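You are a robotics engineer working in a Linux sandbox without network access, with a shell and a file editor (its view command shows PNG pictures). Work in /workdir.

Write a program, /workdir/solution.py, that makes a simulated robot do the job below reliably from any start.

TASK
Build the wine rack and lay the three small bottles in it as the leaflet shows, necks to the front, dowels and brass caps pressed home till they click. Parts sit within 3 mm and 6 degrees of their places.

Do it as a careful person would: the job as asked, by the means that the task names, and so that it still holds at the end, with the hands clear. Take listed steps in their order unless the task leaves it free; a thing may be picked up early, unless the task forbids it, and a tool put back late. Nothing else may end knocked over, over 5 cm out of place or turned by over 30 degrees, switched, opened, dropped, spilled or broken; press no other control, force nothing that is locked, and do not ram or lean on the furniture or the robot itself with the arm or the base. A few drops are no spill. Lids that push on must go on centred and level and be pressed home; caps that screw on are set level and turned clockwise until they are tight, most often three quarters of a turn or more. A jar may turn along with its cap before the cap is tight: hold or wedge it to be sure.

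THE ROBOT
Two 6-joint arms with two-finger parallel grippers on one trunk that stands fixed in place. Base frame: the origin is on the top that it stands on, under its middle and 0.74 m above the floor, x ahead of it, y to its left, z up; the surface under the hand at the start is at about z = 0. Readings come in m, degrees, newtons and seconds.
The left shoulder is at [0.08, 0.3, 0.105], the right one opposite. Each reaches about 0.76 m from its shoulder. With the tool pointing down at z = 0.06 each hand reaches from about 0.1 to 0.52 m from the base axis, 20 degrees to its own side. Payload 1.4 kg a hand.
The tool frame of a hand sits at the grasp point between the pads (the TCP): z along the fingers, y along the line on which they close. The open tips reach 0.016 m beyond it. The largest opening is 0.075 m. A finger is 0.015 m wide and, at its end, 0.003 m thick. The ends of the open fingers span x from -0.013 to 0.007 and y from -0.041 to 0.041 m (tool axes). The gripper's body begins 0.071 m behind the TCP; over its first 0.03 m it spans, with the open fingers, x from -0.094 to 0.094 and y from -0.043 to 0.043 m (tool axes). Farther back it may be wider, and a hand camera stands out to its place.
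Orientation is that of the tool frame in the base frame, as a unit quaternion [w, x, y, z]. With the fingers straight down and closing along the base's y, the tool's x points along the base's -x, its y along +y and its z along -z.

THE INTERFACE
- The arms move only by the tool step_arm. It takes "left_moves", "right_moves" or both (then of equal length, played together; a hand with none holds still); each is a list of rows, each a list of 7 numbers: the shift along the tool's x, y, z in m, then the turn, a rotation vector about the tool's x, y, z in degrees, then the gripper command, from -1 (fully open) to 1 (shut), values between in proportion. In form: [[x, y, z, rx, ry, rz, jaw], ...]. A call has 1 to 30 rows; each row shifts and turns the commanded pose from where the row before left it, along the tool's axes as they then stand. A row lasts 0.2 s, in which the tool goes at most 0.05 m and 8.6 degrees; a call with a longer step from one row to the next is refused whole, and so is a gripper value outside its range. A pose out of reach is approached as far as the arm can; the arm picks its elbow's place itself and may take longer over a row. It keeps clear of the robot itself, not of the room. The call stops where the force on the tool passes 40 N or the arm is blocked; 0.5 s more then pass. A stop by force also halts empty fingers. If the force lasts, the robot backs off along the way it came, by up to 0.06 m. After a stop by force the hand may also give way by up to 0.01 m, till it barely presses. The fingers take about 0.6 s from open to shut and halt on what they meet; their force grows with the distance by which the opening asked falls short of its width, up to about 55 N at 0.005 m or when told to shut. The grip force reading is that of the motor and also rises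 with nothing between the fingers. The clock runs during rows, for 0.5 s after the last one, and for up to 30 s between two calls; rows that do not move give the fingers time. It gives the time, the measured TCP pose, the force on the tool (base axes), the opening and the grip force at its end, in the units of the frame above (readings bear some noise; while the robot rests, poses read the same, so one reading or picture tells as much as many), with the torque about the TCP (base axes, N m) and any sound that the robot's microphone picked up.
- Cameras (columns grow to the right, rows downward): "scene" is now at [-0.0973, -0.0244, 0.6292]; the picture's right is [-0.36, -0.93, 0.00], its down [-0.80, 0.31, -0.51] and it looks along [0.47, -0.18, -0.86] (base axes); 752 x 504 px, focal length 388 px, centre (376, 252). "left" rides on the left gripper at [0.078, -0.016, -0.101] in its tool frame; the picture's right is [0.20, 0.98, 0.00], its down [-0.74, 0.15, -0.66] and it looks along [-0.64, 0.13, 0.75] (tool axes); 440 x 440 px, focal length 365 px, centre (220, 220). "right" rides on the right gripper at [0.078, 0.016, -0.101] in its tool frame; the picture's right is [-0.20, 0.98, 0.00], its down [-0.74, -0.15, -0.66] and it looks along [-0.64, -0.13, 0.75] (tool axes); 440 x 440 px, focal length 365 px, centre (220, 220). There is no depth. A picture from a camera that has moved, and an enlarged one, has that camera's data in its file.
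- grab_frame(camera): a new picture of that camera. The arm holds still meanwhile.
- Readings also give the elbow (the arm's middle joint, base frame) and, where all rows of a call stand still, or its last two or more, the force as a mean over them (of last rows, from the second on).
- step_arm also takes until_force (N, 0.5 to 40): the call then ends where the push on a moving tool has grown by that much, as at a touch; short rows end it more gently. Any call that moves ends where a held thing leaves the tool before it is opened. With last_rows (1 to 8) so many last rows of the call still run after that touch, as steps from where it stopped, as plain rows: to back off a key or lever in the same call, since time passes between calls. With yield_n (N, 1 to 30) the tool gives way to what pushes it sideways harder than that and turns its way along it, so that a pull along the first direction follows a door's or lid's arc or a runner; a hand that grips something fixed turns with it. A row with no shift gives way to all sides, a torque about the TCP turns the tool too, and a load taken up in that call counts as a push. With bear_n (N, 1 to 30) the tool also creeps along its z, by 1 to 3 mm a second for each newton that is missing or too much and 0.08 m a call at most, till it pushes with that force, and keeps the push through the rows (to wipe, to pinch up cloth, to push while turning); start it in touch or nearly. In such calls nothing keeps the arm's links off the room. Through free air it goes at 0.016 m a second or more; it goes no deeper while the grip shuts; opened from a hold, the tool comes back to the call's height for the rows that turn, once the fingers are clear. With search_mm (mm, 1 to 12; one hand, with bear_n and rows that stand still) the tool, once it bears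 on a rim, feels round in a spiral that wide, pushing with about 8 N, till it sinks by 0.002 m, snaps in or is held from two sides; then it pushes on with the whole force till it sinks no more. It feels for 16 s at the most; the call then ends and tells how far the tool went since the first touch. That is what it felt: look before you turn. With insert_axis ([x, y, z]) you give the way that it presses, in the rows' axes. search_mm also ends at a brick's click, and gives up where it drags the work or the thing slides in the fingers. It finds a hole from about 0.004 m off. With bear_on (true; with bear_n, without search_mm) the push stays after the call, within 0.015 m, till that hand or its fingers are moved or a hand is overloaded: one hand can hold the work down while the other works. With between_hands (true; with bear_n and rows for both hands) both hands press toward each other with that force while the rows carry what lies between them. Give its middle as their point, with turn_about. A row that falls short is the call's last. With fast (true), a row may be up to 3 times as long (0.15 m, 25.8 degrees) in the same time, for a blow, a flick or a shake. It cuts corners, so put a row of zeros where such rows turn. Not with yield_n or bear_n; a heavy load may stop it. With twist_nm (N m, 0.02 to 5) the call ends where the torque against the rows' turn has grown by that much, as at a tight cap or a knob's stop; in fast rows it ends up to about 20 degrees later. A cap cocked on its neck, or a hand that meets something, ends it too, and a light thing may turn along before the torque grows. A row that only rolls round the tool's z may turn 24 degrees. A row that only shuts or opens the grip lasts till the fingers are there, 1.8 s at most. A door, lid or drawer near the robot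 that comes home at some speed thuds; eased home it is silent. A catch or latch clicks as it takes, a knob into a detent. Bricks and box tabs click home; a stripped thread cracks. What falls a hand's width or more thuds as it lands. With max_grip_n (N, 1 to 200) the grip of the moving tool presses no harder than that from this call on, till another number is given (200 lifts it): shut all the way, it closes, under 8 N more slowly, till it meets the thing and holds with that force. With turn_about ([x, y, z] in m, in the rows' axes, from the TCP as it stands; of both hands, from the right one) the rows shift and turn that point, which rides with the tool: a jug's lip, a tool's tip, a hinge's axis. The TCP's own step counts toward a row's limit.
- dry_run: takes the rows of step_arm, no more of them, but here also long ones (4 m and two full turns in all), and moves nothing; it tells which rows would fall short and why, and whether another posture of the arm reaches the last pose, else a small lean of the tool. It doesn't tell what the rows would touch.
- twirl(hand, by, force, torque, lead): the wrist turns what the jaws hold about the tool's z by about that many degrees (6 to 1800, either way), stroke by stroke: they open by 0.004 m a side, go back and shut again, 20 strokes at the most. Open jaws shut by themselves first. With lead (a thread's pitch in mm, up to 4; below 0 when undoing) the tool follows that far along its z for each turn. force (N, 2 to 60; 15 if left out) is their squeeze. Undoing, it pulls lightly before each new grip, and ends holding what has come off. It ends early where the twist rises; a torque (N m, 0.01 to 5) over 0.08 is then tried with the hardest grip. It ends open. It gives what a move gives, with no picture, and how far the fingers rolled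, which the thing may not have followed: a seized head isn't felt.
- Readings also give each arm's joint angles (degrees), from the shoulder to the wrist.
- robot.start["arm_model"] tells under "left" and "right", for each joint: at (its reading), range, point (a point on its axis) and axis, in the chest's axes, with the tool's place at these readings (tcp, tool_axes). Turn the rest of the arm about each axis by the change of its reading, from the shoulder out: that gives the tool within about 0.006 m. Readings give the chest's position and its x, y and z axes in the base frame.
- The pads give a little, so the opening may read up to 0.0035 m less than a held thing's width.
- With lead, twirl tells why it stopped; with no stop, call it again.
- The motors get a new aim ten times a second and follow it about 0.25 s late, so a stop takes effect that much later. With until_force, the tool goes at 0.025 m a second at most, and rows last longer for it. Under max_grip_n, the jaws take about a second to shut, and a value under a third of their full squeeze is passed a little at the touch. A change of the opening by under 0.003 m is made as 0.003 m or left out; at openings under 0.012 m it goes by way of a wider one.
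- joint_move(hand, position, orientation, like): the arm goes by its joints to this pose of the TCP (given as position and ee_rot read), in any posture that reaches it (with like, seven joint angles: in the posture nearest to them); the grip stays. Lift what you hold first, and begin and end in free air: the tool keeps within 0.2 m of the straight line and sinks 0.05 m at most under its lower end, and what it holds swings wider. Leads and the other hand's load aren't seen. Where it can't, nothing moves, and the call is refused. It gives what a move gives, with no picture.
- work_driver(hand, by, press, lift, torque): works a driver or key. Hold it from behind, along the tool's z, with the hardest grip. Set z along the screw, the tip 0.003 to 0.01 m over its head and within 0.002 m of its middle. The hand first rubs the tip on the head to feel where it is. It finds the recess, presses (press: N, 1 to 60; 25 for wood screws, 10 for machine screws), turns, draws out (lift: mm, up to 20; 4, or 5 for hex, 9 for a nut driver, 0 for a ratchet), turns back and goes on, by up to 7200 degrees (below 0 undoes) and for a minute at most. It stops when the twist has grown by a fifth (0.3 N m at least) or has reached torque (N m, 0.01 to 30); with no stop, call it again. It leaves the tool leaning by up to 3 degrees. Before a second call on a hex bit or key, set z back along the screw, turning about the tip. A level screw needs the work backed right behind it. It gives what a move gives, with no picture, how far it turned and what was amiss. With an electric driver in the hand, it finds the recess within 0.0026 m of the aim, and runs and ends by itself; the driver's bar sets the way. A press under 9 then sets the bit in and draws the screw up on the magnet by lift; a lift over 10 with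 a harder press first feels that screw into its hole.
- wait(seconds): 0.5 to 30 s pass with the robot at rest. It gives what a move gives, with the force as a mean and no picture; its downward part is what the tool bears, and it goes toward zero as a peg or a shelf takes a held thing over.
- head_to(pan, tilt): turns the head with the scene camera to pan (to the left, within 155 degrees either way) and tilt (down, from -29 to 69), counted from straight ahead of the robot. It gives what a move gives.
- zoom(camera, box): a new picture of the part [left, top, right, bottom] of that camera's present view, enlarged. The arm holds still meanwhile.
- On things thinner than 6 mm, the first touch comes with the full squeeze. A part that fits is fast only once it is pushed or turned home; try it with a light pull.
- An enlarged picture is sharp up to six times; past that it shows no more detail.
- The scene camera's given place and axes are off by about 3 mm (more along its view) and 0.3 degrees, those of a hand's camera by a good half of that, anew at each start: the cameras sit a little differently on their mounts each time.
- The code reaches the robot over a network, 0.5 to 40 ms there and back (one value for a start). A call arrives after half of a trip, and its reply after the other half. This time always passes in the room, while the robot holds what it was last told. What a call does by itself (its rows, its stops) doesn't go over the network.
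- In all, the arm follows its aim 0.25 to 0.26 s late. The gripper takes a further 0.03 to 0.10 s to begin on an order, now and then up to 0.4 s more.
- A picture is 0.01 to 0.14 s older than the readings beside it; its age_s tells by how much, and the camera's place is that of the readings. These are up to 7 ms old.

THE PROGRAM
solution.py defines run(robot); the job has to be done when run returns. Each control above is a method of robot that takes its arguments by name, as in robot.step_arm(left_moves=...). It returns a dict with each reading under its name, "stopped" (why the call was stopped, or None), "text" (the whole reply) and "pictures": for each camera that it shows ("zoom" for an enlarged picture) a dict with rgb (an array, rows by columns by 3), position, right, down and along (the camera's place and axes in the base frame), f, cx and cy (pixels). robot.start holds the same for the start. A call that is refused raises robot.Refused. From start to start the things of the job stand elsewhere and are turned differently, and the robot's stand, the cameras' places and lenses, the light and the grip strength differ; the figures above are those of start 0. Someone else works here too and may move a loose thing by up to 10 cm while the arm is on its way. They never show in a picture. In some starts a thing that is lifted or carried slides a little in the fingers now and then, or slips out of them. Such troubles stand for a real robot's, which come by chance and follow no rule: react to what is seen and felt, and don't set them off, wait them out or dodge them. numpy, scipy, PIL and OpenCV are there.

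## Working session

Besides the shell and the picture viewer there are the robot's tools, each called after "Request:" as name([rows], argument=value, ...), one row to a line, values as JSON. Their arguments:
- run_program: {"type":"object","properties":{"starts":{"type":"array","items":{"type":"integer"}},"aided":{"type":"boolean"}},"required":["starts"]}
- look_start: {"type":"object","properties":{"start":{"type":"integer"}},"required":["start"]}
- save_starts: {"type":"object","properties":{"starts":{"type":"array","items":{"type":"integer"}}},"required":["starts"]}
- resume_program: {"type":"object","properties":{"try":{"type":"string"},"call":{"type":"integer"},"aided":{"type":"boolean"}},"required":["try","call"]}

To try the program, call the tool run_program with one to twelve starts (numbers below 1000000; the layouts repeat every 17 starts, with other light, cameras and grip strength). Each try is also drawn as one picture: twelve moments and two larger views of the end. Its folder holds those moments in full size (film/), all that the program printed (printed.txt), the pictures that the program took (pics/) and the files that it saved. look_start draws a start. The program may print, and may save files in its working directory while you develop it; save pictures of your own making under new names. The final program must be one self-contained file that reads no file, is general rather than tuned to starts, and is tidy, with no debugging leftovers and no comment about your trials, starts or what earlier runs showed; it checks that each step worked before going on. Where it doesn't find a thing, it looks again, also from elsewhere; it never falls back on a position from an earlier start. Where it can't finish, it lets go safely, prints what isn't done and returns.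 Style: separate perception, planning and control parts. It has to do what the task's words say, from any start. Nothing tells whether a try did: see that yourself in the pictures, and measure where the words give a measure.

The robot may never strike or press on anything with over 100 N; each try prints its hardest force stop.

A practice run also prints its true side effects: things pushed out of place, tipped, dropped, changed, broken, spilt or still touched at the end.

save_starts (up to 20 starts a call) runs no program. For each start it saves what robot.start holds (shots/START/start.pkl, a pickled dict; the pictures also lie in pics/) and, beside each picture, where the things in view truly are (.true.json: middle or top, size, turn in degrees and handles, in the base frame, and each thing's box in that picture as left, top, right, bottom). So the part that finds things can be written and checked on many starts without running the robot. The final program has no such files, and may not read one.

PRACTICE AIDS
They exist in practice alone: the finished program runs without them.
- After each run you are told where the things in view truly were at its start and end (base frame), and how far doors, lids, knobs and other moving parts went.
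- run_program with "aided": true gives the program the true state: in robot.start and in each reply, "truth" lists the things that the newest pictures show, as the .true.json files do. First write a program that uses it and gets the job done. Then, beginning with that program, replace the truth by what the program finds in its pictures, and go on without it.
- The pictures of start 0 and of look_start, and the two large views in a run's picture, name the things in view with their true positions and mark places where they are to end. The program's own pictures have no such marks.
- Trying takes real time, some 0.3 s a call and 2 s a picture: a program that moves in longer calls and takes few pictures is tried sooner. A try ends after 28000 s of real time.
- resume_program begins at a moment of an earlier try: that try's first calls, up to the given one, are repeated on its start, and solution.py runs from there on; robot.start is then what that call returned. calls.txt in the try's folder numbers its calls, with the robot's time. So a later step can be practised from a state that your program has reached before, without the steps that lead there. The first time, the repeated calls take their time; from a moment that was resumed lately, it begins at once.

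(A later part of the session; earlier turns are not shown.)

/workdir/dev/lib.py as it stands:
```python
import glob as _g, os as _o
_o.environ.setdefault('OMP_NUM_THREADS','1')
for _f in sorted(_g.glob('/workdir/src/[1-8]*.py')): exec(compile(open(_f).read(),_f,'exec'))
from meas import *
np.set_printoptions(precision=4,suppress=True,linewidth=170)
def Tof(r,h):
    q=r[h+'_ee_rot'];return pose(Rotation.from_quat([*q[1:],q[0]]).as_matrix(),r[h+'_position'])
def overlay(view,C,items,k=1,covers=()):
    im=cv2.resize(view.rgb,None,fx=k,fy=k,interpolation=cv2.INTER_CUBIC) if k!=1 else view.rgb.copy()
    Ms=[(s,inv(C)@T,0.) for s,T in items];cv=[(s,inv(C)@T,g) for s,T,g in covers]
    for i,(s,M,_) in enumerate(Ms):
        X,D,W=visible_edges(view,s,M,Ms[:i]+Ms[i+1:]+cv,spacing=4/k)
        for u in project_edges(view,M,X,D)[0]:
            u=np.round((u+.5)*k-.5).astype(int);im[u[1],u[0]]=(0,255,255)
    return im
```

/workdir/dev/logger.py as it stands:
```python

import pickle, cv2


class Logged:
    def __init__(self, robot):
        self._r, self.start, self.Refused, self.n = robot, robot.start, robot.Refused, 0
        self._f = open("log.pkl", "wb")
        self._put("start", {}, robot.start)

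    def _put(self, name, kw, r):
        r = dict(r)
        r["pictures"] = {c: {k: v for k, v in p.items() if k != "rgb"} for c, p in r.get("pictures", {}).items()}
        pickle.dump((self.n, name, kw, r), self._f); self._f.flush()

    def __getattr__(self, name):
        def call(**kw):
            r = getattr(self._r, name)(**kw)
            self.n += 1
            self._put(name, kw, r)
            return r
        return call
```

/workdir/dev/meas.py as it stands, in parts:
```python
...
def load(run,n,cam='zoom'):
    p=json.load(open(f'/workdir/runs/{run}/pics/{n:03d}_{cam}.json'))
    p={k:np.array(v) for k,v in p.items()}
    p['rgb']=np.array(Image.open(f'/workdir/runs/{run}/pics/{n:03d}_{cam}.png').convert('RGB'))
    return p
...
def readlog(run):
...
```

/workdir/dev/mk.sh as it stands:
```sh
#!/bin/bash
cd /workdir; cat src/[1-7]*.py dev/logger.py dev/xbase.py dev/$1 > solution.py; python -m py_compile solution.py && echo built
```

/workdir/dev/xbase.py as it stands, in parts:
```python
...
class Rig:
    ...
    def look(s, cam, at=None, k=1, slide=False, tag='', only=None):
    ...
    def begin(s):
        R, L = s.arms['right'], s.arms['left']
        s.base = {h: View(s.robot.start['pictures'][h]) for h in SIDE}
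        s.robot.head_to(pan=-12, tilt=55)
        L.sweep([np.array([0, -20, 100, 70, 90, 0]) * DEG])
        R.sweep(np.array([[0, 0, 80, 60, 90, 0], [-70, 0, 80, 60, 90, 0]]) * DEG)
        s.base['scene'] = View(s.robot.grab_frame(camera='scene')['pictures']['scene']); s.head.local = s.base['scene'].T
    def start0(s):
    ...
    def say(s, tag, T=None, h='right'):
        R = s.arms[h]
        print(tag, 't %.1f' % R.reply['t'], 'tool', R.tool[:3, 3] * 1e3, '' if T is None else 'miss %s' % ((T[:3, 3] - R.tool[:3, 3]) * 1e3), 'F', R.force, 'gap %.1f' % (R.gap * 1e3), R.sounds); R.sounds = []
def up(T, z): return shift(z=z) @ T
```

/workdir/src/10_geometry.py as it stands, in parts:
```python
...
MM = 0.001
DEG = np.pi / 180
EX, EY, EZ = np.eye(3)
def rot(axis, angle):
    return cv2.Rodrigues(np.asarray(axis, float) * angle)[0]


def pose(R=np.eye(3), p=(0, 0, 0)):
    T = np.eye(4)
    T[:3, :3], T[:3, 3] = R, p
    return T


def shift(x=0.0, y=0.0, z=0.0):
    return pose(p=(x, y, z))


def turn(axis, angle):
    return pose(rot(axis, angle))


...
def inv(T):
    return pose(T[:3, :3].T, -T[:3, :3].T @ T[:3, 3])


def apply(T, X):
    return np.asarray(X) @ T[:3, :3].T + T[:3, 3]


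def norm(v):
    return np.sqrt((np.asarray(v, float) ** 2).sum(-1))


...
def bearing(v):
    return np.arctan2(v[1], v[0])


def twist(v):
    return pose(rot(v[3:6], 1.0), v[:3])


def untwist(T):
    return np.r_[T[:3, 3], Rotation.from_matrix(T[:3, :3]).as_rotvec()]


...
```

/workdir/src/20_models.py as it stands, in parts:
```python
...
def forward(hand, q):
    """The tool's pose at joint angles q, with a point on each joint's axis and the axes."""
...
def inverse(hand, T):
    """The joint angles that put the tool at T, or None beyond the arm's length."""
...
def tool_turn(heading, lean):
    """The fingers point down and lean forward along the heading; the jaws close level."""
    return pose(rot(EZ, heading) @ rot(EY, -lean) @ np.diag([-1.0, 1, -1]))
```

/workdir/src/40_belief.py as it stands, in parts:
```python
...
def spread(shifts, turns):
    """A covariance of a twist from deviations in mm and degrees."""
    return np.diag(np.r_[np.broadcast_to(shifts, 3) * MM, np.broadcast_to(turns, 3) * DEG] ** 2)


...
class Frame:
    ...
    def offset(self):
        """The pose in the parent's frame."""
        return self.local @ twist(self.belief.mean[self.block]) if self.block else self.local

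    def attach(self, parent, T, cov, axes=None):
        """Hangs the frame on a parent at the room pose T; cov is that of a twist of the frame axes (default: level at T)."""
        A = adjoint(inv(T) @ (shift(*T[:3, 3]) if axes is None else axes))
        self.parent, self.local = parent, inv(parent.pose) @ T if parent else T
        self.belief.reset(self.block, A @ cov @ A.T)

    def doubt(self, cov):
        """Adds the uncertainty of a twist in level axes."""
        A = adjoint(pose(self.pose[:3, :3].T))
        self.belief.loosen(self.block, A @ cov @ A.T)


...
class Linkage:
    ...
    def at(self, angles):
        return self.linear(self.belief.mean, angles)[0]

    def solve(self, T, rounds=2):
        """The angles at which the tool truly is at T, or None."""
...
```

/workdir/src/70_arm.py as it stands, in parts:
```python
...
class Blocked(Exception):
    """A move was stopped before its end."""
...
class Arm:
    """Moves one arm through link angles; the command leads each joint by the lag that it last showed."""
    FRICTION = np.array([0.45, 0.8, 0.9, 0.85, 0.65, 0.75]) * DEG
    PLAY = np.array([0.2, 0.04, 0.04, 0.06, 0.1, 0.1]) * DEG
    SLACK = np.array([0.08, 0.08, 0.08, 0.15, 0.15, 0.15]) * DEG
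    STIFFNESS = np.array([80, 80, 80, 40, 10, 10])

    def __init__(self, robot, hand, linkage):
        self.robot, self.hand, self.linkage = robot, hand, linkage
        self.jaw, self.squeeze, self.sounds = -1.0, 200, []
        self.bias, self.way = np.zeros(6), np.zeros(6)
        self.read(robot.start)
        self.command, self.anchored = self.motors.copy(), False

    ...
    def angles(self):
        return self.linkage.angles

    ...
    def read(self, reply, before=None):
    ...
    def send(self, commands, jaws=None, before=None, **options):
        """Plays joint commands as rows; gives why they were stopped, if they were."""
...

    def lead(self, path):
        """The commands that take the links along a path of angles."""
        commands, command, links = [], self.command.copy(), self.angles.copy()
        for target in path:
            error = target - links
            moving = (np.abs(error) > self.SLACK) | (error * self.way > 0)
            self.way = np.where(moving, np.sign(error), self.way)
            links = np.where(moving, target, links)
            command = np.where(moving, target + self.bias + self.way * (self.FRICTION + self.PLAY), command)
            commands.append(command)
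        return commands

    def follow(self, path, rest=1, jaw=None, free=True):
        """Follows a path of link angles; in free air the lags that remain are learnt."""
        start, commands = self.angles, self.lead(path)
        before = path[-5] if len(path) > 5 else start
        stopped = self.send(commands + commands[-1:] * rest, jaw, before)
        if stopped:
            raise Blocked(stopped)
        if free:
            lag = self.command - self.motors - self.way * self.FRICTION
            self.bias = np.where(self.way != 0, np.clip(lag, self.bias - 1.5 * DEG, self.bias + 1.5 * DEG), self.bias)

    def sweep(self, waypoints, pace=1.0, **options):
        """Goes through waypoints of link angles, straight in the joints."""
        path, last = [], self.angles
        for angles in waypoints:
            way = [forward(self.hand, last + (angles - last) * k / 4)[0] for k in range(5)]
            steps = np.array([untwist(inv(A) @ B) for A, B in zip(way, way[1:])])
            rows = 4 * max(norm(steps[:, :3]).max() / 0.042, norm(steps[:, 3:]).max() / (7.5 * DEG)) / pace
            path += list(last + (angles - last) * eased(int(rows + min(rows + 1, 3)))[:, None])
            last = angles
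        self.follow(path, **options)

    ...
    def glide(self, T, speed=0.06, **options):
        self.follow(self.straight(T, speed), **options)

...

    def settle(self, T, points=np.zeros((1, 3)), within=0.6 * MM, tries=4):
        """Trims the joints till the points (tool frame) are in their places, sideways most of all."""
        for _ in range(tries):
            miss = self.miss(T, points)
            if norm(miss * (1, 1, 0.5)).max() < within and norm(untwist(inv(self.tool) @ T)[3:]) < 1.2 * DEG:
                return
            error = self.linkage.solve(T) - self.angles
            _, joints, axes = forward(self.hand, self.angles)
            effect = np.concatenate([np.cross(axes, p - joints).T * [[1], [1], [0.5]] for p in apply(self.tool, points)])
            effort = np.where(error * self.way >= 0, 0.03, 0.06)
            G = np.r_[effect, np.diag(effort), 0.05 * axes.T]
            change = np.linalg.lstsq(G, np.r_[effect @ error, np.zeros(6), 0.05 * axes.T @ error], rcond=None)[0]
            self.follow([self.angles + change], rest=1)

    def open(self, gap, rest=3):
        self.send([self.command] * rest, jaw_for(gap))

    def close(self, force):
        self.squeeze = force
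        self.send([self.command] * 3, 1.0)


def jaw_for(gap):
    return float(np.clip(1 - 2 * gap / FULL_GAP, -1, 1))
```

View /workdir/pics/m.png

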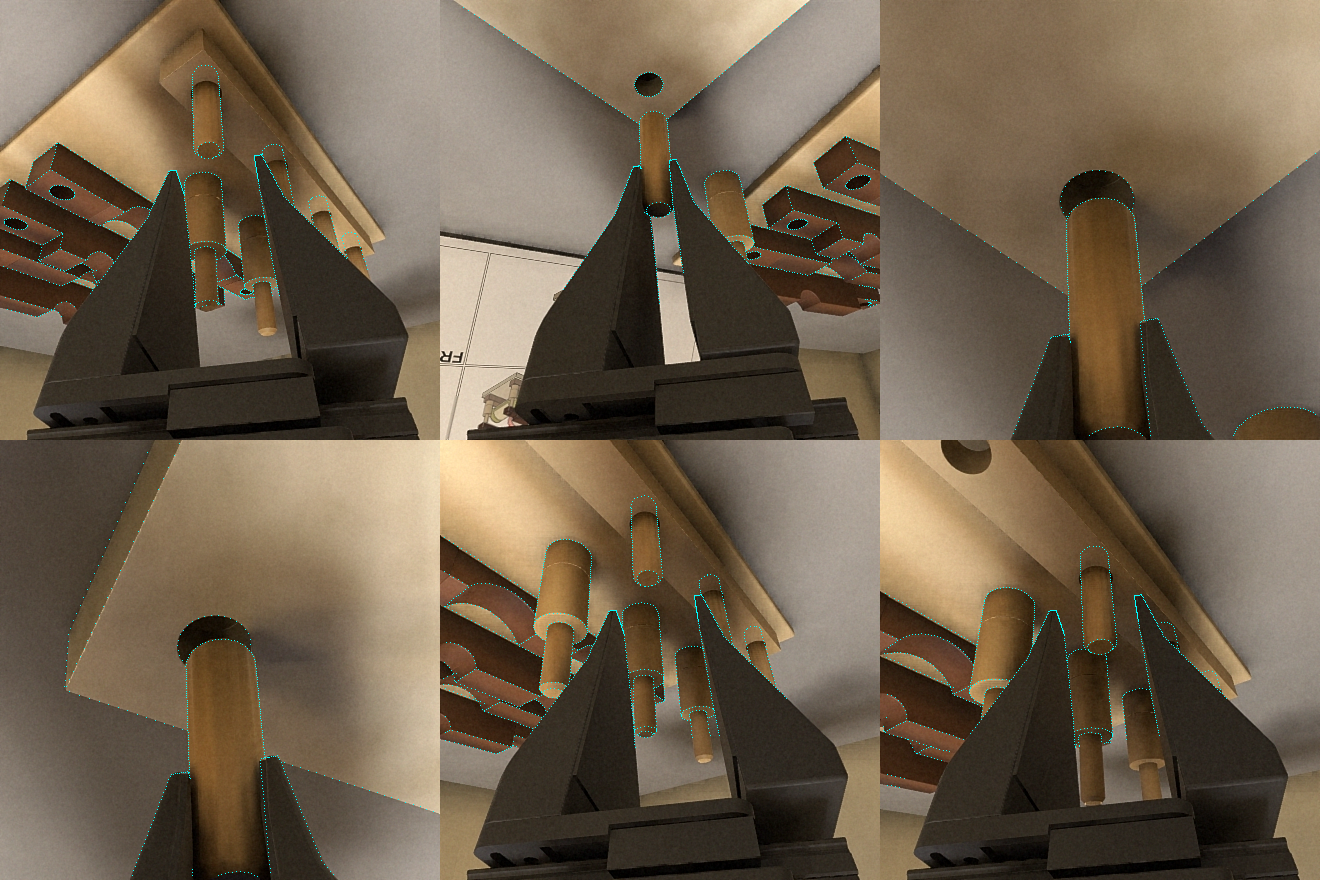

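View /workdir/pics/m2.png

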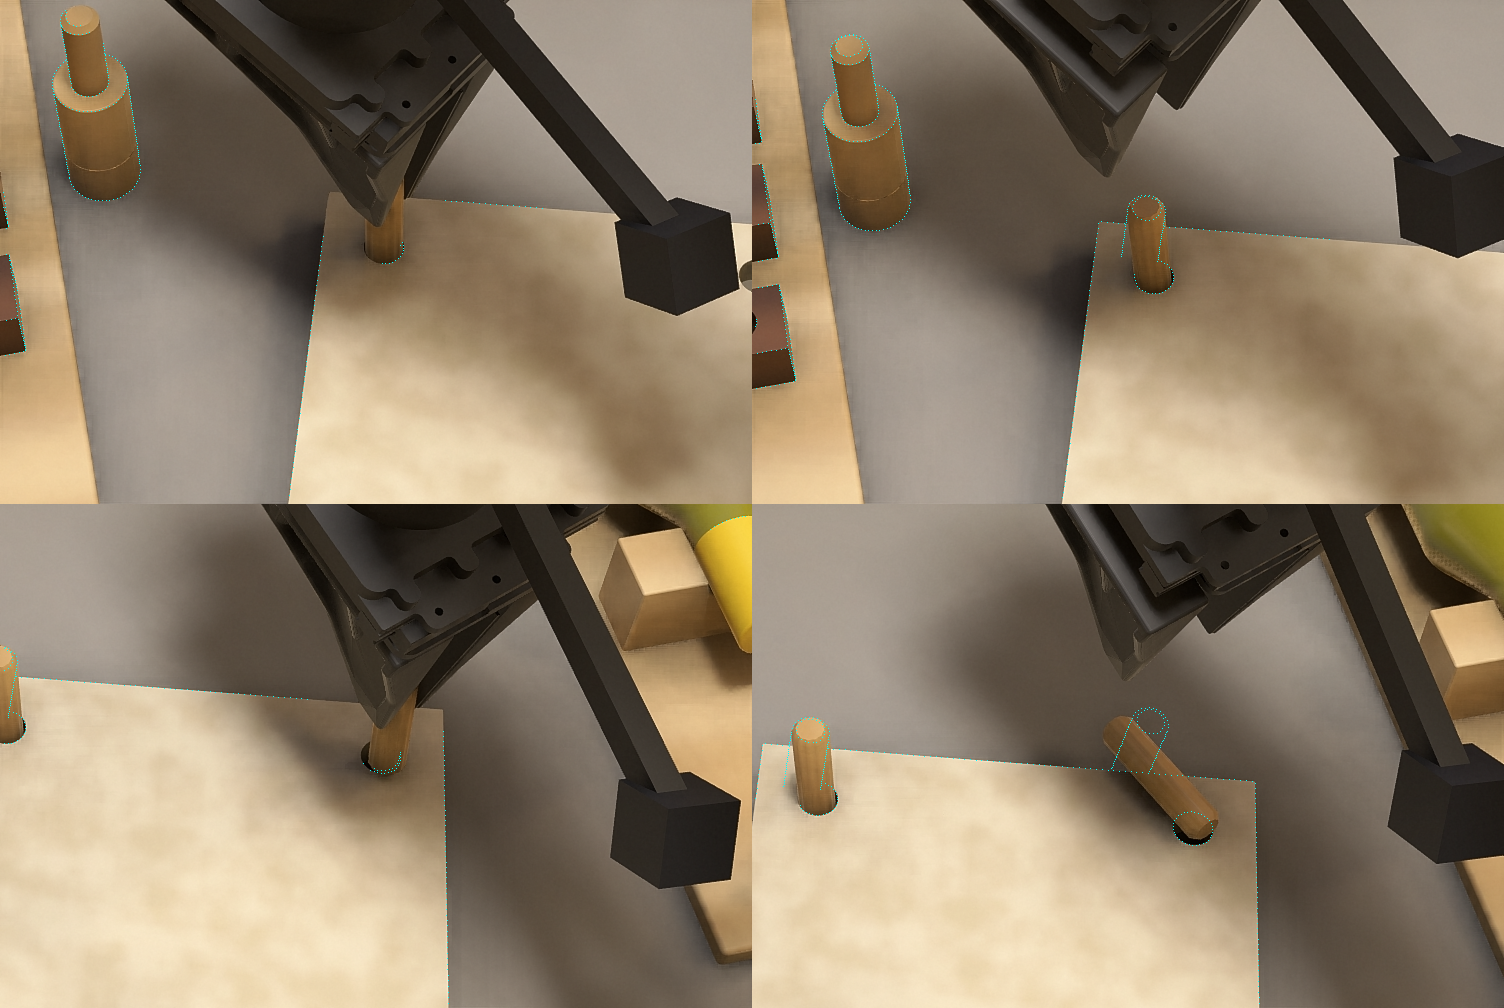

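```bash
cd /workdir/dev; cat > j1.py <<'E'
from lib import *
import sys
np.set_printoptions(precision=2,suppress=True,linewidth=200,formatter={'float':lambda x:'%5.2f'%x})
def joints(run,h='right'):
    log=readlog(run);C=None;pq=None;pc=None
    for n,name,kw,r in log:
        if name=='joint_move' and kw['hand']==h:
            w,*v=kw['orientation'];C=pose(Rotation.from_quat([*v,w]).as_matrix(),kw['position']);k=0
        elif name=='step_arm' and h+'_moves' in kw:
            k=len(kw[h+'_moves'])
            for row in kw[h+'_moves']: C=C@twist(np.r_[row[:3],np.radians(row[3:6])])
        else: continue
        q=inverse(h,Tof(r,h));c=inverse(h,C)
        if pq is not None: yield n,r,k,(c-pc)/DEG,(q-pq)/DEG,(c-q)/DEG,q
        pq,pc=q,c
if __name__=='__main__':
  for n,r,k,dc,dq,lag,q in joints(sys.argv[1]):
    if int(sys.argv[2])<=n<=int(sys.argv[3]): print('%3d %5.1f %2d'%(n,r['t'],k),'dc',np.clip(dc,-9.99,9.99),'dq',np.clip(dq,-9.99,9.99),'lag',lag)
E
python j1.py 009 0 100
```

```text
  5   9.6 22 dc [-9.99 -9.99  7.03 -9.99  1.34 -1.94] dq [-9.99 -9.99  7.46 -9.99  1.64 -1.13] lag [-0.59  0.51 -0.46 -1.07 -0.19 -0.70]
 10  13.8 15 dc [ 9.99  2.99 -3.24 -0.22 -2.34 -0.00] dq [ 9.99  2.93 -2.46 -0.90 -2.34 -1.10] lag [ 0.44  0.58 -1.24 -0.39 -0.18  0.39]
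 11  16.7 12 dc [ 9.99 -6.63  9.99  4.90 -1.14 -7.96] dq [ 9.99 -4.97  9.99  3.83 -0.83 -6.70] lag [ 0.32 -1.08  1.01  0.68 -0.48 -0.87]
 13  19.1  8 dc [ 9.99 -0.47  2.32 -9.99 -9.05 -9.99] dq [ 9.99 -0.53  2.22 -9.99 -8.70 -9.99] lag [ 0.27 -1.03  1.11 -1.33 -0.84 -0.94]
 15  23.4 18 dc [-9.99  8.11 -1.98  9.99  9.99  9.99] dq [-9.99  6.18  0.15  9.99  9.99  9.99] lag [-0.38  0.90 -1.02  0.72  1.07  1.23]
 17  27.8 19 dc [ 9.99  9.99 -9.99 -9.50 -9.99 -9.99] dq [ 9.99  9.99 -9.99 -7.68 -9.99 -9.99] lag [ 0.21  0.74  1.19 -1.10 -0.65 -0.98]
 19  28.9  2 dc [-1.61  0.18  0.62 -0.43 -0.33 -0.58] dq [-0.78  0.09  0.78 -0.64 -0.45 -0.73] lag [-0.62  0.83  1.03 -0.88 -0.52 -0.83]
 20  30.2  4 dc [-0.09  0.70  4.18 -5.00 -0.26 -0.13] dq [-0.03  0.67  4.15 -4.82 -0.02 -0.19] lag [-0.68  0.86  1.07 -1.06 -0.76 -0.77]
 21  31.2  2 dc [-0.03  0.06  0.00 -0.13 -0.16  0.00] dq [-0.06 -0.02  0.38 -0.54 -0.30 -0.02] lag [-0.64  0.94  0.69 -0.64 -0.62 -0.75]
 22  32.1  2 dc [-0.01 -1.80 -0.00 -0.00  0.00 -0.00] dq [-0.06 -0.12  0.07 -0.12 -0.04  0.04] lag [-0.60 -0.74  0.61 -0.53 -0.57 -0.79]
 23  33.0  2 dc [ 0.00 -0.11 -1.96  0.00  0.00 -0.00] dq [-0.19  0.02 -0.18  0.05 -0.24 -0.16] lag [-0.41 -0.87 -1.16 -0.57 -0.34 -0.63]
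 24  33.9  2 dc [ 1.44 -0.10 -0.02  1.92  0.00  0.00] dq [ 0.59 -0.02  0.02  0.26  0.04 -0.09] lag [ 0.44 -0.96 -1.20  1.09 -0.37 -0.54]
 26  36.0  3 dc [ 0.00  0.00  0.00  0.00  0.00  0.00] dq [ 0.03 -0.13 -0.07  0.35  0.04  0.02] lag [ 0.42 -0.83 -1.13  0.74 -0.42 -0.56]
 27  37.9  7 dc [ 0.04 -1.50 -9.73  9.99  0.00 -0.00] dq [-0.02 -1.14 -9.19  9.99 -0.12 -0.11] lag [ 0.48 -1.18 -1.68  1.18 -0.30 -0.45]
 28  40.6 11 dc [-9.99 -7.06  9.99 -9.99  2.09  2.07] dq [-9.99 -9.20  9.99 -9.51  1.49  1.24] lag [-0.69  0.96  1.15 -1.38  0.30  0.39]
 32  41.9  2 dc [-0.01  1.69  1.10 -0.83  0.00 -1.92] dq [-0.06  1.58  1.63 -1.13 -0.02 -0.45] lag [-0.64  1.07  0.63 -1.07  0.32 -1.09]
 33  42.8  2 dc [ 0.00 -1.80 -1.99 -0.13  0.00 -0.20] dq [-0.07  0.02 -0.22 -0.06 -0.09 -0.46] lag [-0.57 -0.75 -1.14 -1.14  0.41 -0.82]
 34  43.7  2 dc [ 1.39 -0.20 -0.01 -0.03  0.00 -0.00] dq [ 0.36 -0.10  0.10 -0.25 -0.01 -0.11] lag [ 0.46 -0.84 -1.26 -0.93  0.43 -0.71]
 35  44.6  2 dc [ 0.11 -0.16 -0.00 -0.00 -1.55 -0.00] dq [ 0.14  0.03 -0.07 -0.18 -0.26  0.13] lag [ 0.43 -1.03 -1.18 -0.74 -0.86 -0.84]
 37  46.4  6 dc [-1.44  1.94  4.37 -2.80 -0.13  1.76] dq [-0.48  0.12  1.92 -2.08 -0.17 -0.09] lag [-0.53  0.79  1.26 -1.46 -0.82  1.00]
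 39  47.6  3 dc [-0.01  0.40  1.17 -1.58  0.00 -0.01] dq [-0.04 -0.04  0.68 -0.88 -0.03  0.11] lag [-0.49  1.23  1.76 -2.17 -0.79  0.89]
 40  48.8  3 dc [-0.01  0.69  1.57 -2.25  0.00 -0.01] dq [-0.01 -0.08  1.46 -2.12  0.00  0.06] lag [-0.49  2.00  1.86 -2.31 -0.79  0.82]
 41  49.9  3 dc [-0.01  0.77  1.48 -2.26  0.00 -0.01] dq [ 0.04 -0.35  0.66 -0.77  0.04  0.04] lag [-0.54  3.13  2.69 -3.79 -0.83  0.77]
 42  51.0  3 dc [-0.01  0.86  1.41 -2.26 -0.00 -0.01] dq [-0.03 -0.31  0.90 -1.68 -0.00  0.05] lag [-0.52  4.29  3.20 -4.37 -0.83  0.72]
 43  52.1  3 dc [-0.01  0.94  1.32 -2.26  0.00 -0.01] dq [ 0.01 -0.25  1.44 -2.44 -0.09 -0.05] lag [-0.54  5.48  3.08 -4.19 -0.74  0.77]
 44  53.2  3 dc [ 0.53 -5.71 -3.37  4.30  0.53 -0.86] dq [ 0.03 -0.21 -0.14  0.09 -0.05 -0.11] lag [-0.05 -0.03 -0.14  0.02 -0.16  0.02]
 45  54.6  3 dc [ 0.00  0.00  0.00  0.00  0.00  0.00] dq [ 0.11 -0.08  0.08 -0.10  0.05 -0.01] lag [-0.15  0.05 -0.22  0.12 -0.21  0.03]
 46  56.5  7 dc [-0.00 -3.73 -9.99  9.99  0.00 -0.00] dq [-0.04 -2.22 -9.99  9.99 -0.02  0.11] lag [-0.12 -1.46 -0.94  0.70 -0.19 -0.09]
 48  59.7 13 dc [ 9.99  9.99 -9.99  5.13  1.49  4.42] dq [ 9.99  9.99 -9.99  7.31  0.74  3.85] lag [ 0.27 -0.56  1.34 -1.48  0.56  0.48]
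 50  60.8  2 dc [-1.48  2.54  1.13 -1.14  0.33  0.00] dq [-0.32  0.45  1.98 -1.60  0.54  0.25] lag [-0.88  1.53  0.50 -1.01  0.35  0.23]
 51  61.7  2 dc [-0.21  0.19 -2.10 -0.14 -0.00 -1.87] dq [-0.25  0.46 -0.51 -0.21 -0.07 -0.66] lag [-0.85  1.25 -1.09 -0.95  0.41 -0.97]
 52  62.6  2 dc [ 0.00 -1.87  1.98 -0.00  0.00 -0.00] dq [-0.01 -0.03 -0.06 -0.01  0.06 -0.08] lag [-0.84 -0.59  0.94 -0.93  0.36 -0.90]
 53  63.6  2 dc [ 0.00 -0.18  0.15  2.05  0.00  0.00] dq [-0.15 -0.04  0.08  0.47 -0.10 -0.07] lag [-0.68 -0.73  1.01  0.65  0.46 -0.82]
 54  64.9  4 dc [ 1.43  2.12  4.15 -6.44 -1.71  0.00] dq [ 0.39  0.26  3.78 -4.49 -0.64 -0.21] lag [ 0.35  1.13  1.39 -1.31 -0.61 -0.61]
 55  65.8  2 dc [ 0.08  0.34  0.22 -0.11  0.00 -0.00] dq [ 0.01  0.13  0.90 -0.50 -0.23  0.04] lag [ 0.42  1.34  0.71 -0.91 -0.38 -0.65]
 56  66.7  2 dc [ 0.02 -0.00 -2.08 -0.09  0.00 -0.00] dq [ 0.05  0.02 -0.07 -0.21  0.05  0.05] lag [ 0.39  1.32 -1.30 -0.80 -0.43 -0.70]
 57  67.8  2 dc [ 0.00 -1.77 -0.18  0.00  0.00  0.00] dq [-0.02 -0.12 -0.76 -0.02 -0.09 -0.07] lag [ 0.41 -0.33 -0.73 -0.78 -0.34 -0.63]
 58  68.7  2 dc [ 0.00  1.76  2.21  2.15  1.66  0.00] dq [ 0.01  0.32  0.16  0.74  0.53 -0.15] lag [ 0.40  1.11  1.32  0.63  0.78 -0.48]
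 60  70.5  3 dc [ 0.00  0.00  0.00  0.00  0.00  0.00] dq [ 0.02  0.11  0.16  0.12  0.16  0.07] lag [ 0.38  1.00  1.16  0.50  0.62 -0.55]
 61  72.5  7 dc [-0.00 -0.28 -9.99  9.99  0.00 -0.00] dq [ 0.09  0.08 -9.99  9.99  0.24 -0.02] lag [ 0.29  0.65 -1.02  0.69  0.38 -0.53]
 62  76.0 15 dc [-9.99 -9.99  9.99 -9.99 -2.12 -3.10] dq [-9.99 -9.99  9.99 -9.99 -1.24 -2.97] lag [-0.29  0.45  1.25 -1.34 -0.50 -0.66]
 66  77.2  2 dc [ 1.48  1.01  0.76 -0.78 -0.17 -0.09] dq [ 0.78  0.86  0.71 -0.52  0.04  0.10] lag [ 0.42  0.61  1.31 -1.60 -0.71 -0.84]
 67  78.1  2 dc [-0.00  0.14  0.13 -0.35  0.00 -0.10] dq [-0.11  0.10  0.41 -0.64 -0.12 -0.10] lag [ 0.53  0.65  1.03 -1.31 -0.60 -0.84]
 68  79.0  2 dc [ 0.00 -1.78 -1.96  0.00  0.00 -0.04] dq [ 0.14 -0.42  0.02 -0.32 -0.11 -0.09] lag [ 0.39 -0.71 -0.95 -0.99 -0.49 -0.79]
 69  79.9  2 dc [-1.42  0.00  1.90  2.05  0.00 -0.00] dq [-0.35  0.04  0.04  0.30  0.13 -0.00] lag [-0.69 -0.76  0.91  0.76 -0.62 -0.78]
 71  81.7  6 dc [ 0.00  2.41  2.36 -4.88  1.69  1.90] dq [-0.15  0.09  1.13 -1.54  0.31  0.38] lag [-0.53  1.56  2.14 -2.58  0.76  0.74]
 73  82.9  3 dc [ 1.26  0.46  1.27 -1.76  0.01 -0.01] dq [ 0.35 -0.10  1.10 -3.10  0.08  0.19] lag [ 0.37  2.13  2.31 -1.24  0.70  0.54]
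 74  84.0  3 dc [-0.01  0.80  1.74 -2.54 -0.00 -1.71] dq [-0.02  0.88  1.51 -4.62  0.01 -0.20] lag [ 0.38  2.04  2.53  0.84  0.69 -0.98]
 75  85.2  3 dc [-0.01  0.92  1.67 -2.59  0.00 -0.01] dq [ 0.09  0.72  1.58 -4.17  0.09 -0.10] lag [ 0.28  2.24  2.62  2.42  0.60 -0.88]
 76  86.3  3 dc [-0.01  1.04  1.59 -0.82  0.00 -0.01] dq [-0.15  0.52  1.43 -2.79 -0.14 -0.15] lag [ 0.42  2.76  2.79  4.39  0.75 -0.74]
 77  87.4  3 dc [-0.01  1.17  1.52 -2.69 -0.00 -0.00] dq [-0.08  0.12  0.15 -0.26 -0.03 -0.08] lag [ 0.50  3.81  4.16  1.96  0.77 -0.66]
 78  88.7  4 dc [-0.73 -3.77 -4.14 -2.05 -0.75  0.63] dq [-0.07 -0.27 -0.18 -0.04 -0.15  0.07] lag [-0.16  0.32  0.19 -0.05  0.18 -0.10]
 79  90.0  3 dc [ 0.00  0.00  0.00  0.00  0.00  0.00] dq [-0.21  0.11 -0.13  0.09  0.39 -0.17] lag [ 0.05  0.20  0.32 -0.14 -0.21  0.06]
 80  92.2  8 dc [ 0.00 -4.58 -9.99  9.99  0.00 -0.00] dq [ 0.21 -3.32 -9.99  9.99  0.22  0.17] lag [-0.16 -1.06 -1.03  0.68 -0.43 -0.10]
```

```bash
cd /workdir/dev; cat > j2.py <<'E'
from j1 import *
D=[];E=[]
for n,r,k,dc,dq,lag,q in joints('009'):
    qj=np.delete(r['right_joint angles'],2);D.append(q/DEG-qj)
    E.append(untwist(inv(forward('right',qj*DEG)[0])@Tof(r,'right')))
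    if 19<=n<=27: print(n,qj,q/DEG,r['right_position'],r['right_ee_rot'])
print(np.mean(D,0),np.std(D,0));E=np.array(E);print(E[:,:3].mean(0)*1e3,E[:,:3].std(0)*1e3,E[:,3:].mean(0)/DEG,E[:,3:].std(0)/DEG)
log=readlog('009')
L=np.array([np.r_[np.array(r['left_position'])*1e3,np.array(r['left_ee_rot'])*1e2,r['left_joint angles']] for n,a,k,r in log[20:] if 'left_position' in r]);print(L[:12]);print(L.std(0))
# camera pose versus readings
last=None;Xs=[]
for n,a,k,r in log:
    if 'left_position' in r: last=r
    for c,p in r['pictures'].items():
        if k.get('camera')=='right':
            C=pose(np.c_[p['right'],p['down'],p['along']],p['position']);Xs.append((inv(Tof(last,'right'))@C,inv(forward('right',np.delete(last['right_joint angles'],2)*DEG)[0])@C))
for i in(0,1):
    U=np.array([untwist(x[i]@inv(Xs[0][i])) for x in Xs]);print(U[:,:3].std(0)*1e3,U[:,3:].std(0)/DEG)
print(p['position'],p['right'])
E
python j2.py
```

```text
19 [64.00 17.80 94.20 55.20 89.60 -1.00] [64.03 17.92 94.14 55.28 89.55 -1.03] [0.2174, 0.0244, 0.0757] [0.092, -0.535, 0.838, 0.061]
20 [64.00 18.60 98.30 50.40 89.60 -1.10] [64.00 18.59 98.29 50.46 89.52 -1.21] [0.2172, 0.0234, 0.0539] [0.092, -0.536, 0.837, 0.061]
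21 [63.90 18.60 98.70 49.90 89.20 -1.20] [63.94 18.57 98.67 49.92 89.22 -1.24] [0.2169, 0.0239, 0.0524] [0.092, -0.536, 0.837, 0.064]
22 [63.90 18.50 98.70 49.80 89.10 -1.20] [63.88 18.45 98.74 49.80 89.18 -1.19] [0.2172, 0.024, 0.0528] [0.093, -0.535, 0.837, 0.065]
23 [63.70 18.50 98.50 49.80 89.00 -1.40] [63.69 18.47 98.56 49.85 88.94 -1.36] [0.2181, 0.0244, 0.0535] [0.093, -0.535, 0.837, 0.067]
24 [64.30 18.40 98.60 50.10 89.00 -1.40] [64.28 18.45 98.57 50.11 88.98 -1.44] [0.2144, 0.0249, 0.0535] [0.091, -0.54, 0.834, 0.066]
26 [64.30 18.40 98.40 50.60 89.00 -1.40] [64.31 18.32 98.50 50.46 89.02 -1.42] [0.2139, 0.024, 0.0545] [0.09, -0.54, 0.834, 0.065]
27 [64.40 17.20 89.30 61.40 89.00 -1.50] [64.29 17.18 89.32 61.40 88.90 -1.54] [0.2132, 0.0228, 0.101] [0.085, -0.541, 0.834, 0.063]
[-0.00  0.01 -0.02  0.02 -0.01 -0.00] [ 0.04  0.05  0.06  0.06  0.06  0.06]
[-0.02  0.03 -0.02] [ 0.23  0.21  0.19] [-0.01  0.01 -0.00] [ 0.05  0.06  0.06]
[[301.20 302.10 224.70 26.00 -0.30 96.60  0.30 -0.20 -20.40  0.00 100.30 70.00 90.40  0.00]
 [301.20 302.10 224.70 26.00 -0.30 96.60  0.30 -0.20 -20.40  0.00 100.30 70.00 90.40  0.00]
 [301.20 302.20 224.60 26.00 -0.30 96.60  0.30 -0.20 -20.40  0.00 100.30 70.00 90.40  0.00]
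 [301.10 302.10 224.60 26.00 -0.30 96.60  0.40 -0.20 -20.40  0.00 100.30 70.00 90.40  0.00]
 [301.10 302.20 224.50 26.00 -0.30 96.60  0.40 -0.20 -20.40  0.00 100.30 70.00 90.40  0.00]
 [301.10 302.20 224.50 26.00 -0.30 96.60  0.40 -0.20 -20.40  0.00 100.30 70.00 90.40  0.00]
 [301.10 302.20 224.40 25.90 -0.30 96.60  0.40 -0.20 -20.40  0.00 100.40 70.00 90.40  0.00]
 [301.00 302.30 224.30 25.90 -0.30 96.60  0.40 -0.20 -20.40  0.00 100.40 70.00 90.40  0.00]
 [301.00 302.40 224.10 25.90 -0.30 96.60  0.40 -0.30 -20.40  0.00 100.40 70.00 90.40  0.00]
 [301.00 302.40 224.10 25.90 -0.30 96.60  0.40 -0.30 -20.40  0.00 100.40 70.00 90.40  0.00]
 [301.00 302.40 224.10 25.90 -0.30 96.60  0.40 -0.30 -20.40  0.00 100.40 70.00 90.40  0.00]
 [301.00 302.40 224.00 25.90 -0.30 96.60  0.40 -0.30 -20.40  0.00 100.40 70.00 90.40  0.00]]
[ 0.15  0.17  0.53  0.03  0.00  0.00  0.06  0.04  0.05  0.00  0.13  0.07  0.05  0.05]
[ 0.28  0.22  0.18] [ 0.04  0.03  0.03]
[ 0.40  0.18  0.20] [ 0.03  0.06  0.03]
[-0.09 -0.01  0.63] [-0.21 -0.98  0.00]
```

```bash
cd /workdir/dev; cat > j3.py <<'E'
from j1 import *
import glob
out=pickle.load(open(glob.glob('/workdir/runs/007*/out.pkl')[0],'rb'))
from collections import defaultdict
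half=len(out)//2
for part in (out[:half],out[half:]):
  G=defaultdict(list);prev=None
  for tag,qs,r in part:
    q=inverse('right',Tof(r,'right'));lag=(qs[-1]-q)/DEG
    if tag[0].endswith('w'): G[('wait',)].append((q-prev)/DEG*tag[1])
    elif tag[0]!='creep': G[tag].append(np.r_[lag,(Tof(r,'right')[:3,3]-forward('right',qs[-1])[0][:3,3])*1e3])
    prev=q
  for k,v in G.items(): print('%-12s'%str(k),np.mean(v,0),np.std(v,0))
  for j in range(6):
    print(j,np.array([(qs[-1]-inverse('right',Tof(r,'right')))[j]/DEG for tag,qs,r in part if tag==('creep',j)]))
E
python j3.py
```

```text
('r4', 1)    [ 0.43  0.90 -1.07  0.79  0.63  0.82 -0.47 -1.94  0.51] [ 0.05  0.21  0.21  0.18  0.05  0.07  0.25  0.47  1.69]
('wait',)    [ 0.02  0.03 -0.08  0.05  0.02  0.00] [ 0.03  0.04  0.06  0.07  0.05  0.04]
('r4', -1)   [-0.50 -1.26  0.79 -0.89 -0.73 -0.72 -1.12  1.03 -3.76] [ 0.10  0.30  0.21  0.21  0.16  0.13  0.28  0.39  1.39]
('r2', 1)    [ 0.33  0.87 -1.26  0.95  0.62  0.71 -1.00 -1.48 -0.54] [ 0.04  0.13  0.15  0.20  0.08  0.14  0.11  0.25  1.36]
('r2', -1)   [-0.47 -1.48  0.89 -0.98 -0.80 -0.85 -0.99  0.80 -4.64] [ 0.03  0.15  0.11  0.10  0.07  0.09  0.21  0.26  1.01]
('r8', 1)    [ 0.55  0.80 -1.26  0.93  0.65  0.79 -0.40 -2.68 -0.92] [ 0.05  0.15  0.27  0.19  0.10  0.07  0.41  0.44  0.76]
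('r8', -1)   [-0.38 -1.09  0.56 -0.74 -0.69 -0.61 -1.13  0.26 -3.77] [ 0.07  0.28  0.08  0.02  0.11  0.10  0.26  0.32  1.38]
('r1', 1)    [ 0.48  0.56 -1.22  0.89  0.56  0.74 -0.59 -2.49 -2.14] [ 0.14  0.15  0.19  0.12  0.19  0.12  0.60  0.28  1.64]
('r1', -1)   [-0.32 -0.94  0.38 -0.63 -0.67 -0.62 -1.24 -0.18 -3.75] [ 0.04  0.35  0.19  0.14  0.04  0.04  0.39  0.30  2.31]
('d1', 1)    [ 0.06 -0.56 -0.43  0.11 -0.11 -0.05 -1.12 -1.45 -5.10] [ 0.05  0.38  0.23  0.22  0.13  0.27  1.23  0.83  2.35]
('d2', 1)    [ 0.21 -0.27 -0.56  0.36  0.08  0.19 -0.37 -1.59 -3.97] [ 0.08  0.34  0.16  0.09  0.09  0.07  0.57  0.39  1.96]
0 [ 0.66  0.89  0.84  0.71  0.90  0.75  0.81  0.87  0.83  0.85  0.61  0.44  0.25  0.12 -0.17 -0.09 -0.06 -0.33 -0.20 -0.16]
1 [ 0.27  0.42  0.77  0.80  1.03  1.27  1.52  0.84  1.07  1.31  0.81  0.60  0.31 -0.03 -0.23 -0.59 -0.82 -1.20 -1.41 -1.69]
2 [-0.01  0.18  0.46  0.65  0.56  0.36  0.62  0.91  0.71  0.77  0.44  0.17 -0.16 -0.35 -0.64 -1.03 -1.22 -0.85 -1.06 -1.02]
3 [ 0.15  0.40  0.64  0.89  1.03  1.23  1.14  1.18  1.38  1.28  0.87  0.54  0.32  0.04 -0.18 -0.39 -0.67 -1.00 -0.87 -0.62]
4 [ 0.40  0.65  0.90  1.15  0.59  0.69  0.96  0.84  1.10  0.86  0.56  0.34  0.03 -0.28 -0.33 -0.64 -0.69 -1.04 -0.93 -0.77]
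5 [ 0.73  0.58  0.75  0.63  0.82  0.62  0.86  0.78  0.62  0.88  0.56  0.28 -0.02 -0.21 -0.54 -0.86 -0.92 -1.16 -0.71 -1.01]
('r4', 1)    [ 0.53  0.09 -1.11  1.32  0.68  0.93  0.70 -0.05 -4.58] [ 0.04  0.08  0.05  0.11  0.09  0.05  0.17  0.24  0.27]
('wait',)    [ 0.03  0.03 -0.06  0.02  0.01 -0.01] [ 0.02  0.03  0.03  0.03  0.02  0.05]
('r4', -1)   [-0.60 -1.32  0.70 -0.21 -0.72 -0.76  1.14  1.74 -0.98] [ 0.16  0.18  0.13  0.10  0.11  0.10  0.12  0.68  0.31]
('r2', 1)    [ 0.43 -0.02 -1.11  1.43  0.69  0.63  0.60  0.68 -4.90] [ 0.21  0.11  0.10  0.03  0.17  0.18  0.51  0.20  0.18]
('r2', -1)   [-0.61 -1.25  0.65 -0.17 -0.73 -0.85  1.11  1.79 -0.91] [ 0.11  0.07  0.02  0.07  0.10  0.11  0.28  0.18  0.18]
('r8', 1)    [ 0.29  0.05 -1.20  1.52  0.57  0.48  0.41  0.81 -5.09] [ 0.11  0.16  0.20  0.16  0.17  0.14  0.34  0.26  0.49]
('r8', -1)   [-0.67 -1.52  0.96 -0.38 -0.76 -0.85  1.36  2.22 -0.41] [ 0.16  0.10  0.09  0.09  0.09  0.17  0.54  0.48  0.27]
('r1', 1)    [ 0.31 -0.11 -0.78  1.35  0.48  0.50  1.55  1.34 -3.75] [ 0.08  0.13  0.04  0.16  0.05  0.18  0.50  0.65  0.51]
('r1', -1)   [-0.75 -1.47  1.00 -0.40 -0.87 -0.94  1.43  2.32 -0.07] [ 0.18  0.24  0.08  0.10  0.13  0.10  0.31  0.16  0.53]
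('d1', 1)    [-0.25 -1.06  0.36  0.20 -0.26 -0.25  1.47  1.75 -1.69] [ 0.04  0.09  0.33  0.22  0.10  0.23  1.23  1.19  1.32]
('d2', 1)    [-0.25 -0.66 -0.01  0.34 -0.06 -0.28  0.34  1.48 -2.02] [ 0.09  0.12  0.09  0.10  0.03  0.09  0.30  0.41  0.10]
0 [ 0.06 -0.02  0.27  0.20  0.18  0.26  0.35  0.29  0.28  0.28 -0.00 -0.22 -0.31 -0.46 -0.71 -0.91 -0.92 -0.79 -0.82 -0.88]
1 [-0.20 -0.06  0.17  0.50  0.40  0.13  0.38  0.25  0.48  0.23 -0.07 -0.32 -0.59 -0.93 -1.24 -1.51 -1.39 -1.21 -1.08 -1.39]
2 [ 0.31  0.49  0.74  0.97  1.02  0.94  0.95  0.97  0.92  0.98  0.69  0.39  0.09 -0.14 -0.37 -0.70 -0.84 -0.85 -0.98 -0.98]
3 [ 0.71  0.95  1.07  1.15  1.42  1.44  1.63  1.30  1.42  1.16  0.87  0.70  0.41  0.15 -0.22 -0.42 -0.60 -0.77 -0.65 -0.54]
4 [ 0.07  0.33  0.46  0.44  0.69  0.58  0.64  0.63  0.50  0.61  0.18 -0.06 -0.20 -0.50 -0.57 -0.89 -0.98 -1.14 -0.97 -1.16]
5 [-0.19 -0.06  0.31  0.10  0.36  0.12  0.28 -0.06  0.19  0.08 -0.22 -0.42 -0.66 -0.96 -0.96 -1.47 -1.77 -1.54 -1.73 -1.65]
```

```bash
cd /workdir
cd src; python - <<'E'
s=open('70_arm.py').read()
s=s.replace("STIFFNESS = np.array([80, 80, 80, 40, 10, 10])","STIFFNESS = np.array([80, 80, 80, 10, 10, 10])")
s=s.replace("FRICTION = np.array([0.45, 0.8, 0.9, 0.85, 0.65, 0.75]) * DEG","FRICTION = np.array([0.47, 0.9, 1.0, 0.88, 0.65, 0.75]) * DEG")
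a=s.index('    def lead(self');b=s.index('    def sweep(')
s=s[:a]+'''    def lead(self, path):
        """The commands that take the links along a path of angles."""
        commands, command, links = [], self.command.copy(), self.angles.copy()
        far = np.abs(np.array(path) - links).max(0) > 0.8 * DEG
        for target in path:
            error = target - links
            onward = error * self.way > 0
            moving = (np.abs(error) > self.SLACK) | onward
            self.way = np.where(moving, np.sign(error), self.way)
            fresh = target + self.bias + self.way * (self.FRICTION + self.PLAY)
            command = np.where(onward & ~far, command + error, np.where(moving, fresh, command))
            links = np.where(moving, target, links)
            commands.append(command)
        return commands

    def follow(self, path, rest=1, jaw=None, free=True):
        """Follows a path of link angles; in free air the joints that moved show their lag."""
        start, motors, commands = self.angles, self.motors, self.lead(path)
        stopped = self.send(commands + commands[-1:] * rest, jaw, path[-5] if len(path) > 5 else start)
        if stopped:
            raise Blocked(stopped)
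        if free:
            lag = self.command - self.motors - self.way * self.FRICTION
            moved = (np.abs(self.motors - motors) > 0.5 * DEG) & (np.abs(path[-1] - path[len(path) // 2 - 1]) > 0.3 * DEG)
            self.bias += np.where(moved, 0.35, 0) * (lag - self.bias)

'''+s[b:]
a=s.index('    def settle(');b=s.index('    def open(')
s=s[:a]+'''    def effects(self, points):
        """How points that ride with the tool (three rows each) and then its turn follow the joints."""
        _, joints, axes = forward(self.hand, self.angles)
        return np.concatenate([np.cross(axes, p - joints).T for p in apply(self.tool, points)] + [axes.T])

    def aim(self, T, points, within, tries=5):
        """Trims the joints, the wrist's above all, till the shoulder alone would lower the points to their places at T."""
        for attempt in range(tries + 1):
            error, G = self.linkage.solve(T) - self.angles, self.effects(points)
            G = G * np.r_[np.tile([1, 1, 0.3], len(points)), [0.025] * 3][:, None]
            wanted = G @ error
            drop = wanted[2:-3:3].sum() / G[2:-3:3, 1].sum()
            left = (wanted - drop * G[:, 1]).reshape(-1, 3)
            off = norm(left[:-1]).max()
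            if off < within and norm(left[-1]) < 0.025 * 1.5 * DEG or attempt == tries:
                return drop, off
            effort = np.array([0.25, 0, 0.25, 0.02, 0.02, 0.005]) * np.where(error * self.way < 0, 1.5, 1)
            change = np.linalg.lstsq(np.r_[G, np.diag(effort)], np.r_[wanted, np.zeros(6)], rcond=None)[0]
            change[np.abs(change) < self.SLACK] = change[1] = 0
            self.follow([self.angles + change], rest=1)

    def land(self, drop, T):
        """Lowers the tool by the shoulder alone, then goes straight on to T."""
        touch = self.angles + drop * np.eye(6)[1]
        onward = self.linkage.solve(T) - self.linkage.solve(shift(z=self.linkage.at(touch)[2, 3] - T[2, 3]) @ T)
        extra = np.eye(6)[1] * 0.25 * DEG
        self.follow([*np.linspace(self.angles, touch + extra, 5)[1:], *np.linspace(touch + extra, touch + onward + extra, 4)], free=False)

    def push(self, T, point, force, rows=5, rest=1):
        """Heads for T with a force (room axes) through a point of the tool, as the joints' springs need it."""
        give = self.effects([point])[:3].T @ force / self.STIFFNESS
        goal = self.linkage.solve(T) + self.bias + give
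        self.way = np.zeros(6)
        return self.send([*np.linspace(self.command, goal, rows + 1)[1:], *[goal] * rest])

    def relax(self):
        self.way = np.zeros(6)
        self.send([(self.command + self.motors + self.bias) / 2, self.motors + self.bias])

'''+s[b:]
open('70_arm.py','w').write(s)
E
cd ../dev; cat > x2.py <<'E'
def run(robot):
    robot = Logged(robot); s = Rig(robot); s.begin(); s.start0(); R = s.arms['right']
    data = []
    d = s.dowels[0]
    g = lambda: shift(*apply(d.pose, (0, 0, .037))) @ tool_turn(65 * DEG, 15 * DEG)
    R.sweep([R.linkage.solve(up(g(), .07)), R.linkage.solve(up(g(), .035))], jaw=jaw_for(.03), rest=1)
    s.look('right', tag='hover', slide=True)
    R.glide(g()); s.say('down', g())
    R.close(200); s.say('closed')
    d.attach(R.linkage, d.pose, spread([1, .5, 1], [.7, 2, 1]), R.tool)
    R.glide(up(R.tool, .05)); s.say('lifted')
    foot = lambda: d.offset[None, :3, 3]
    for hole in [(95, 60), (95, -60)]:
        P0 = lambda: s.plinth.pose @ shift(hole[0] * MM, hole[1] * MM)
        az = bearing(P0()[:3, 3] - (.06, -.3, 0))
        def goal(z, off=(0, 0)):
            P = shift(*(rot(EZ, az) @ [off[0] * MM, off[1] * MM, 0])) @ P0() @ shift(z=z); T = P @ inv(d.offset)
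            return P @ turn(EZ, az - bearing(-T[:3, 0])) @ inv(d.offset)
        rel = lambda: rot(EZ, -az) @ (d.pose[:3, 3] - P0()[:3, 3]) * 1e3
        R.sweep([R.linkage.solve(goal(.06)), R.linkage.solve(goal(.028))], rest=1); s.say('over', goal(.028))
        s.look('right', tag='over'); s.look('right', d.pose[:3, 3], 2.5, tag='overz')
        for off in [(0, 0), (1, 0), (-1, 0), (0, 1), (0, -1), (1.7, 0), (-1.7, 0), (0, 1.7), (0, -1.7), (2.5, 0), (0, 2.5)]:
            t0 = R.reply['t']
            R.glide(goal(.0195, off)); drop, e = R.aim(goal(.0155, off), foot(), .5 * MM)
            land = rot(EZ, -az) @ (apply(R.linkage.at(R.angles + drop * np.eye(6)[1]), foot()[0]) - P0()[:3, 3]) * 1e3
            t1 = R.reply['t']; z0 = rel()[2]
            R.land(drop, goal(.011, off))
            print(off, 'aim %.1fs err %.1f z0 %.1f' % (t1 - t0, e * 1e3, z0), 'land', land[:2], 'end', rel(), 'F', R.force, R.sounds)
            R.glide(up(R.tool, .016))
            if off in ((0, -1), (0, -1.7)): d.doubt(spread(.3, .5)); s.look('right', d.pose[:3, 3], 2.5, tag='chk'); print('held', d.offset[:3, 3] * 1e3, d.offset[:3, 2])
    for k in range(4):
        R.glide(goal(.0195)); drop, e = R.aim(goal(.0155), foot(), .5 * MM); R.land(drop, goal(.011)); print('end', rel())
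        if rel()[2] < 13.5: break
        R.glide(up(R.tool, .012))
    for f in (4, 8, 12, 16, 22):
        R.push(goal(0), foot()[0], -f * EZ); print('push', f, rel(), R.force, R.sounds); data.append((R.command, R.motors, R.reply))
    R.relax(); print('relaxed', rel(), R.force)
    s.look('right', d.pose[:3, 3], 2.5, tag='home')
    # drag test
    T = R.tool
    for k in range(3):
        T = shift(.012, .02) @ T; R.glide(T, free=False); s.say('drag', T)
    R.relax(); R.open(.03); s.say('open')
    d.attach(s.plinth, P0(), spread([.5, .5, 2], 1)); s.plinth.doubt(spread([15, 15, 0], [0, 0, 8]))
    R.glide(up(R.tool, .08)); R.sweep([np.array([-40, 0, 80, 60, 90, 0]) * DEG])
    s.look('scene', s.plinth.middle, 2.4, tag='done', slide=True, only=[s.plinth, d]); s.look('scene', d.middle, 6, tag='done', only=[s.plinth, d]); print('seat', d.offset[:3, 3] * 1e3, d.offset[:3, 2], untwist(s.plinth.pose))
    pickle.dump(data, open('data.pkl', 'wb'))
E
./mk.sh x2.py
```

```text
built
```

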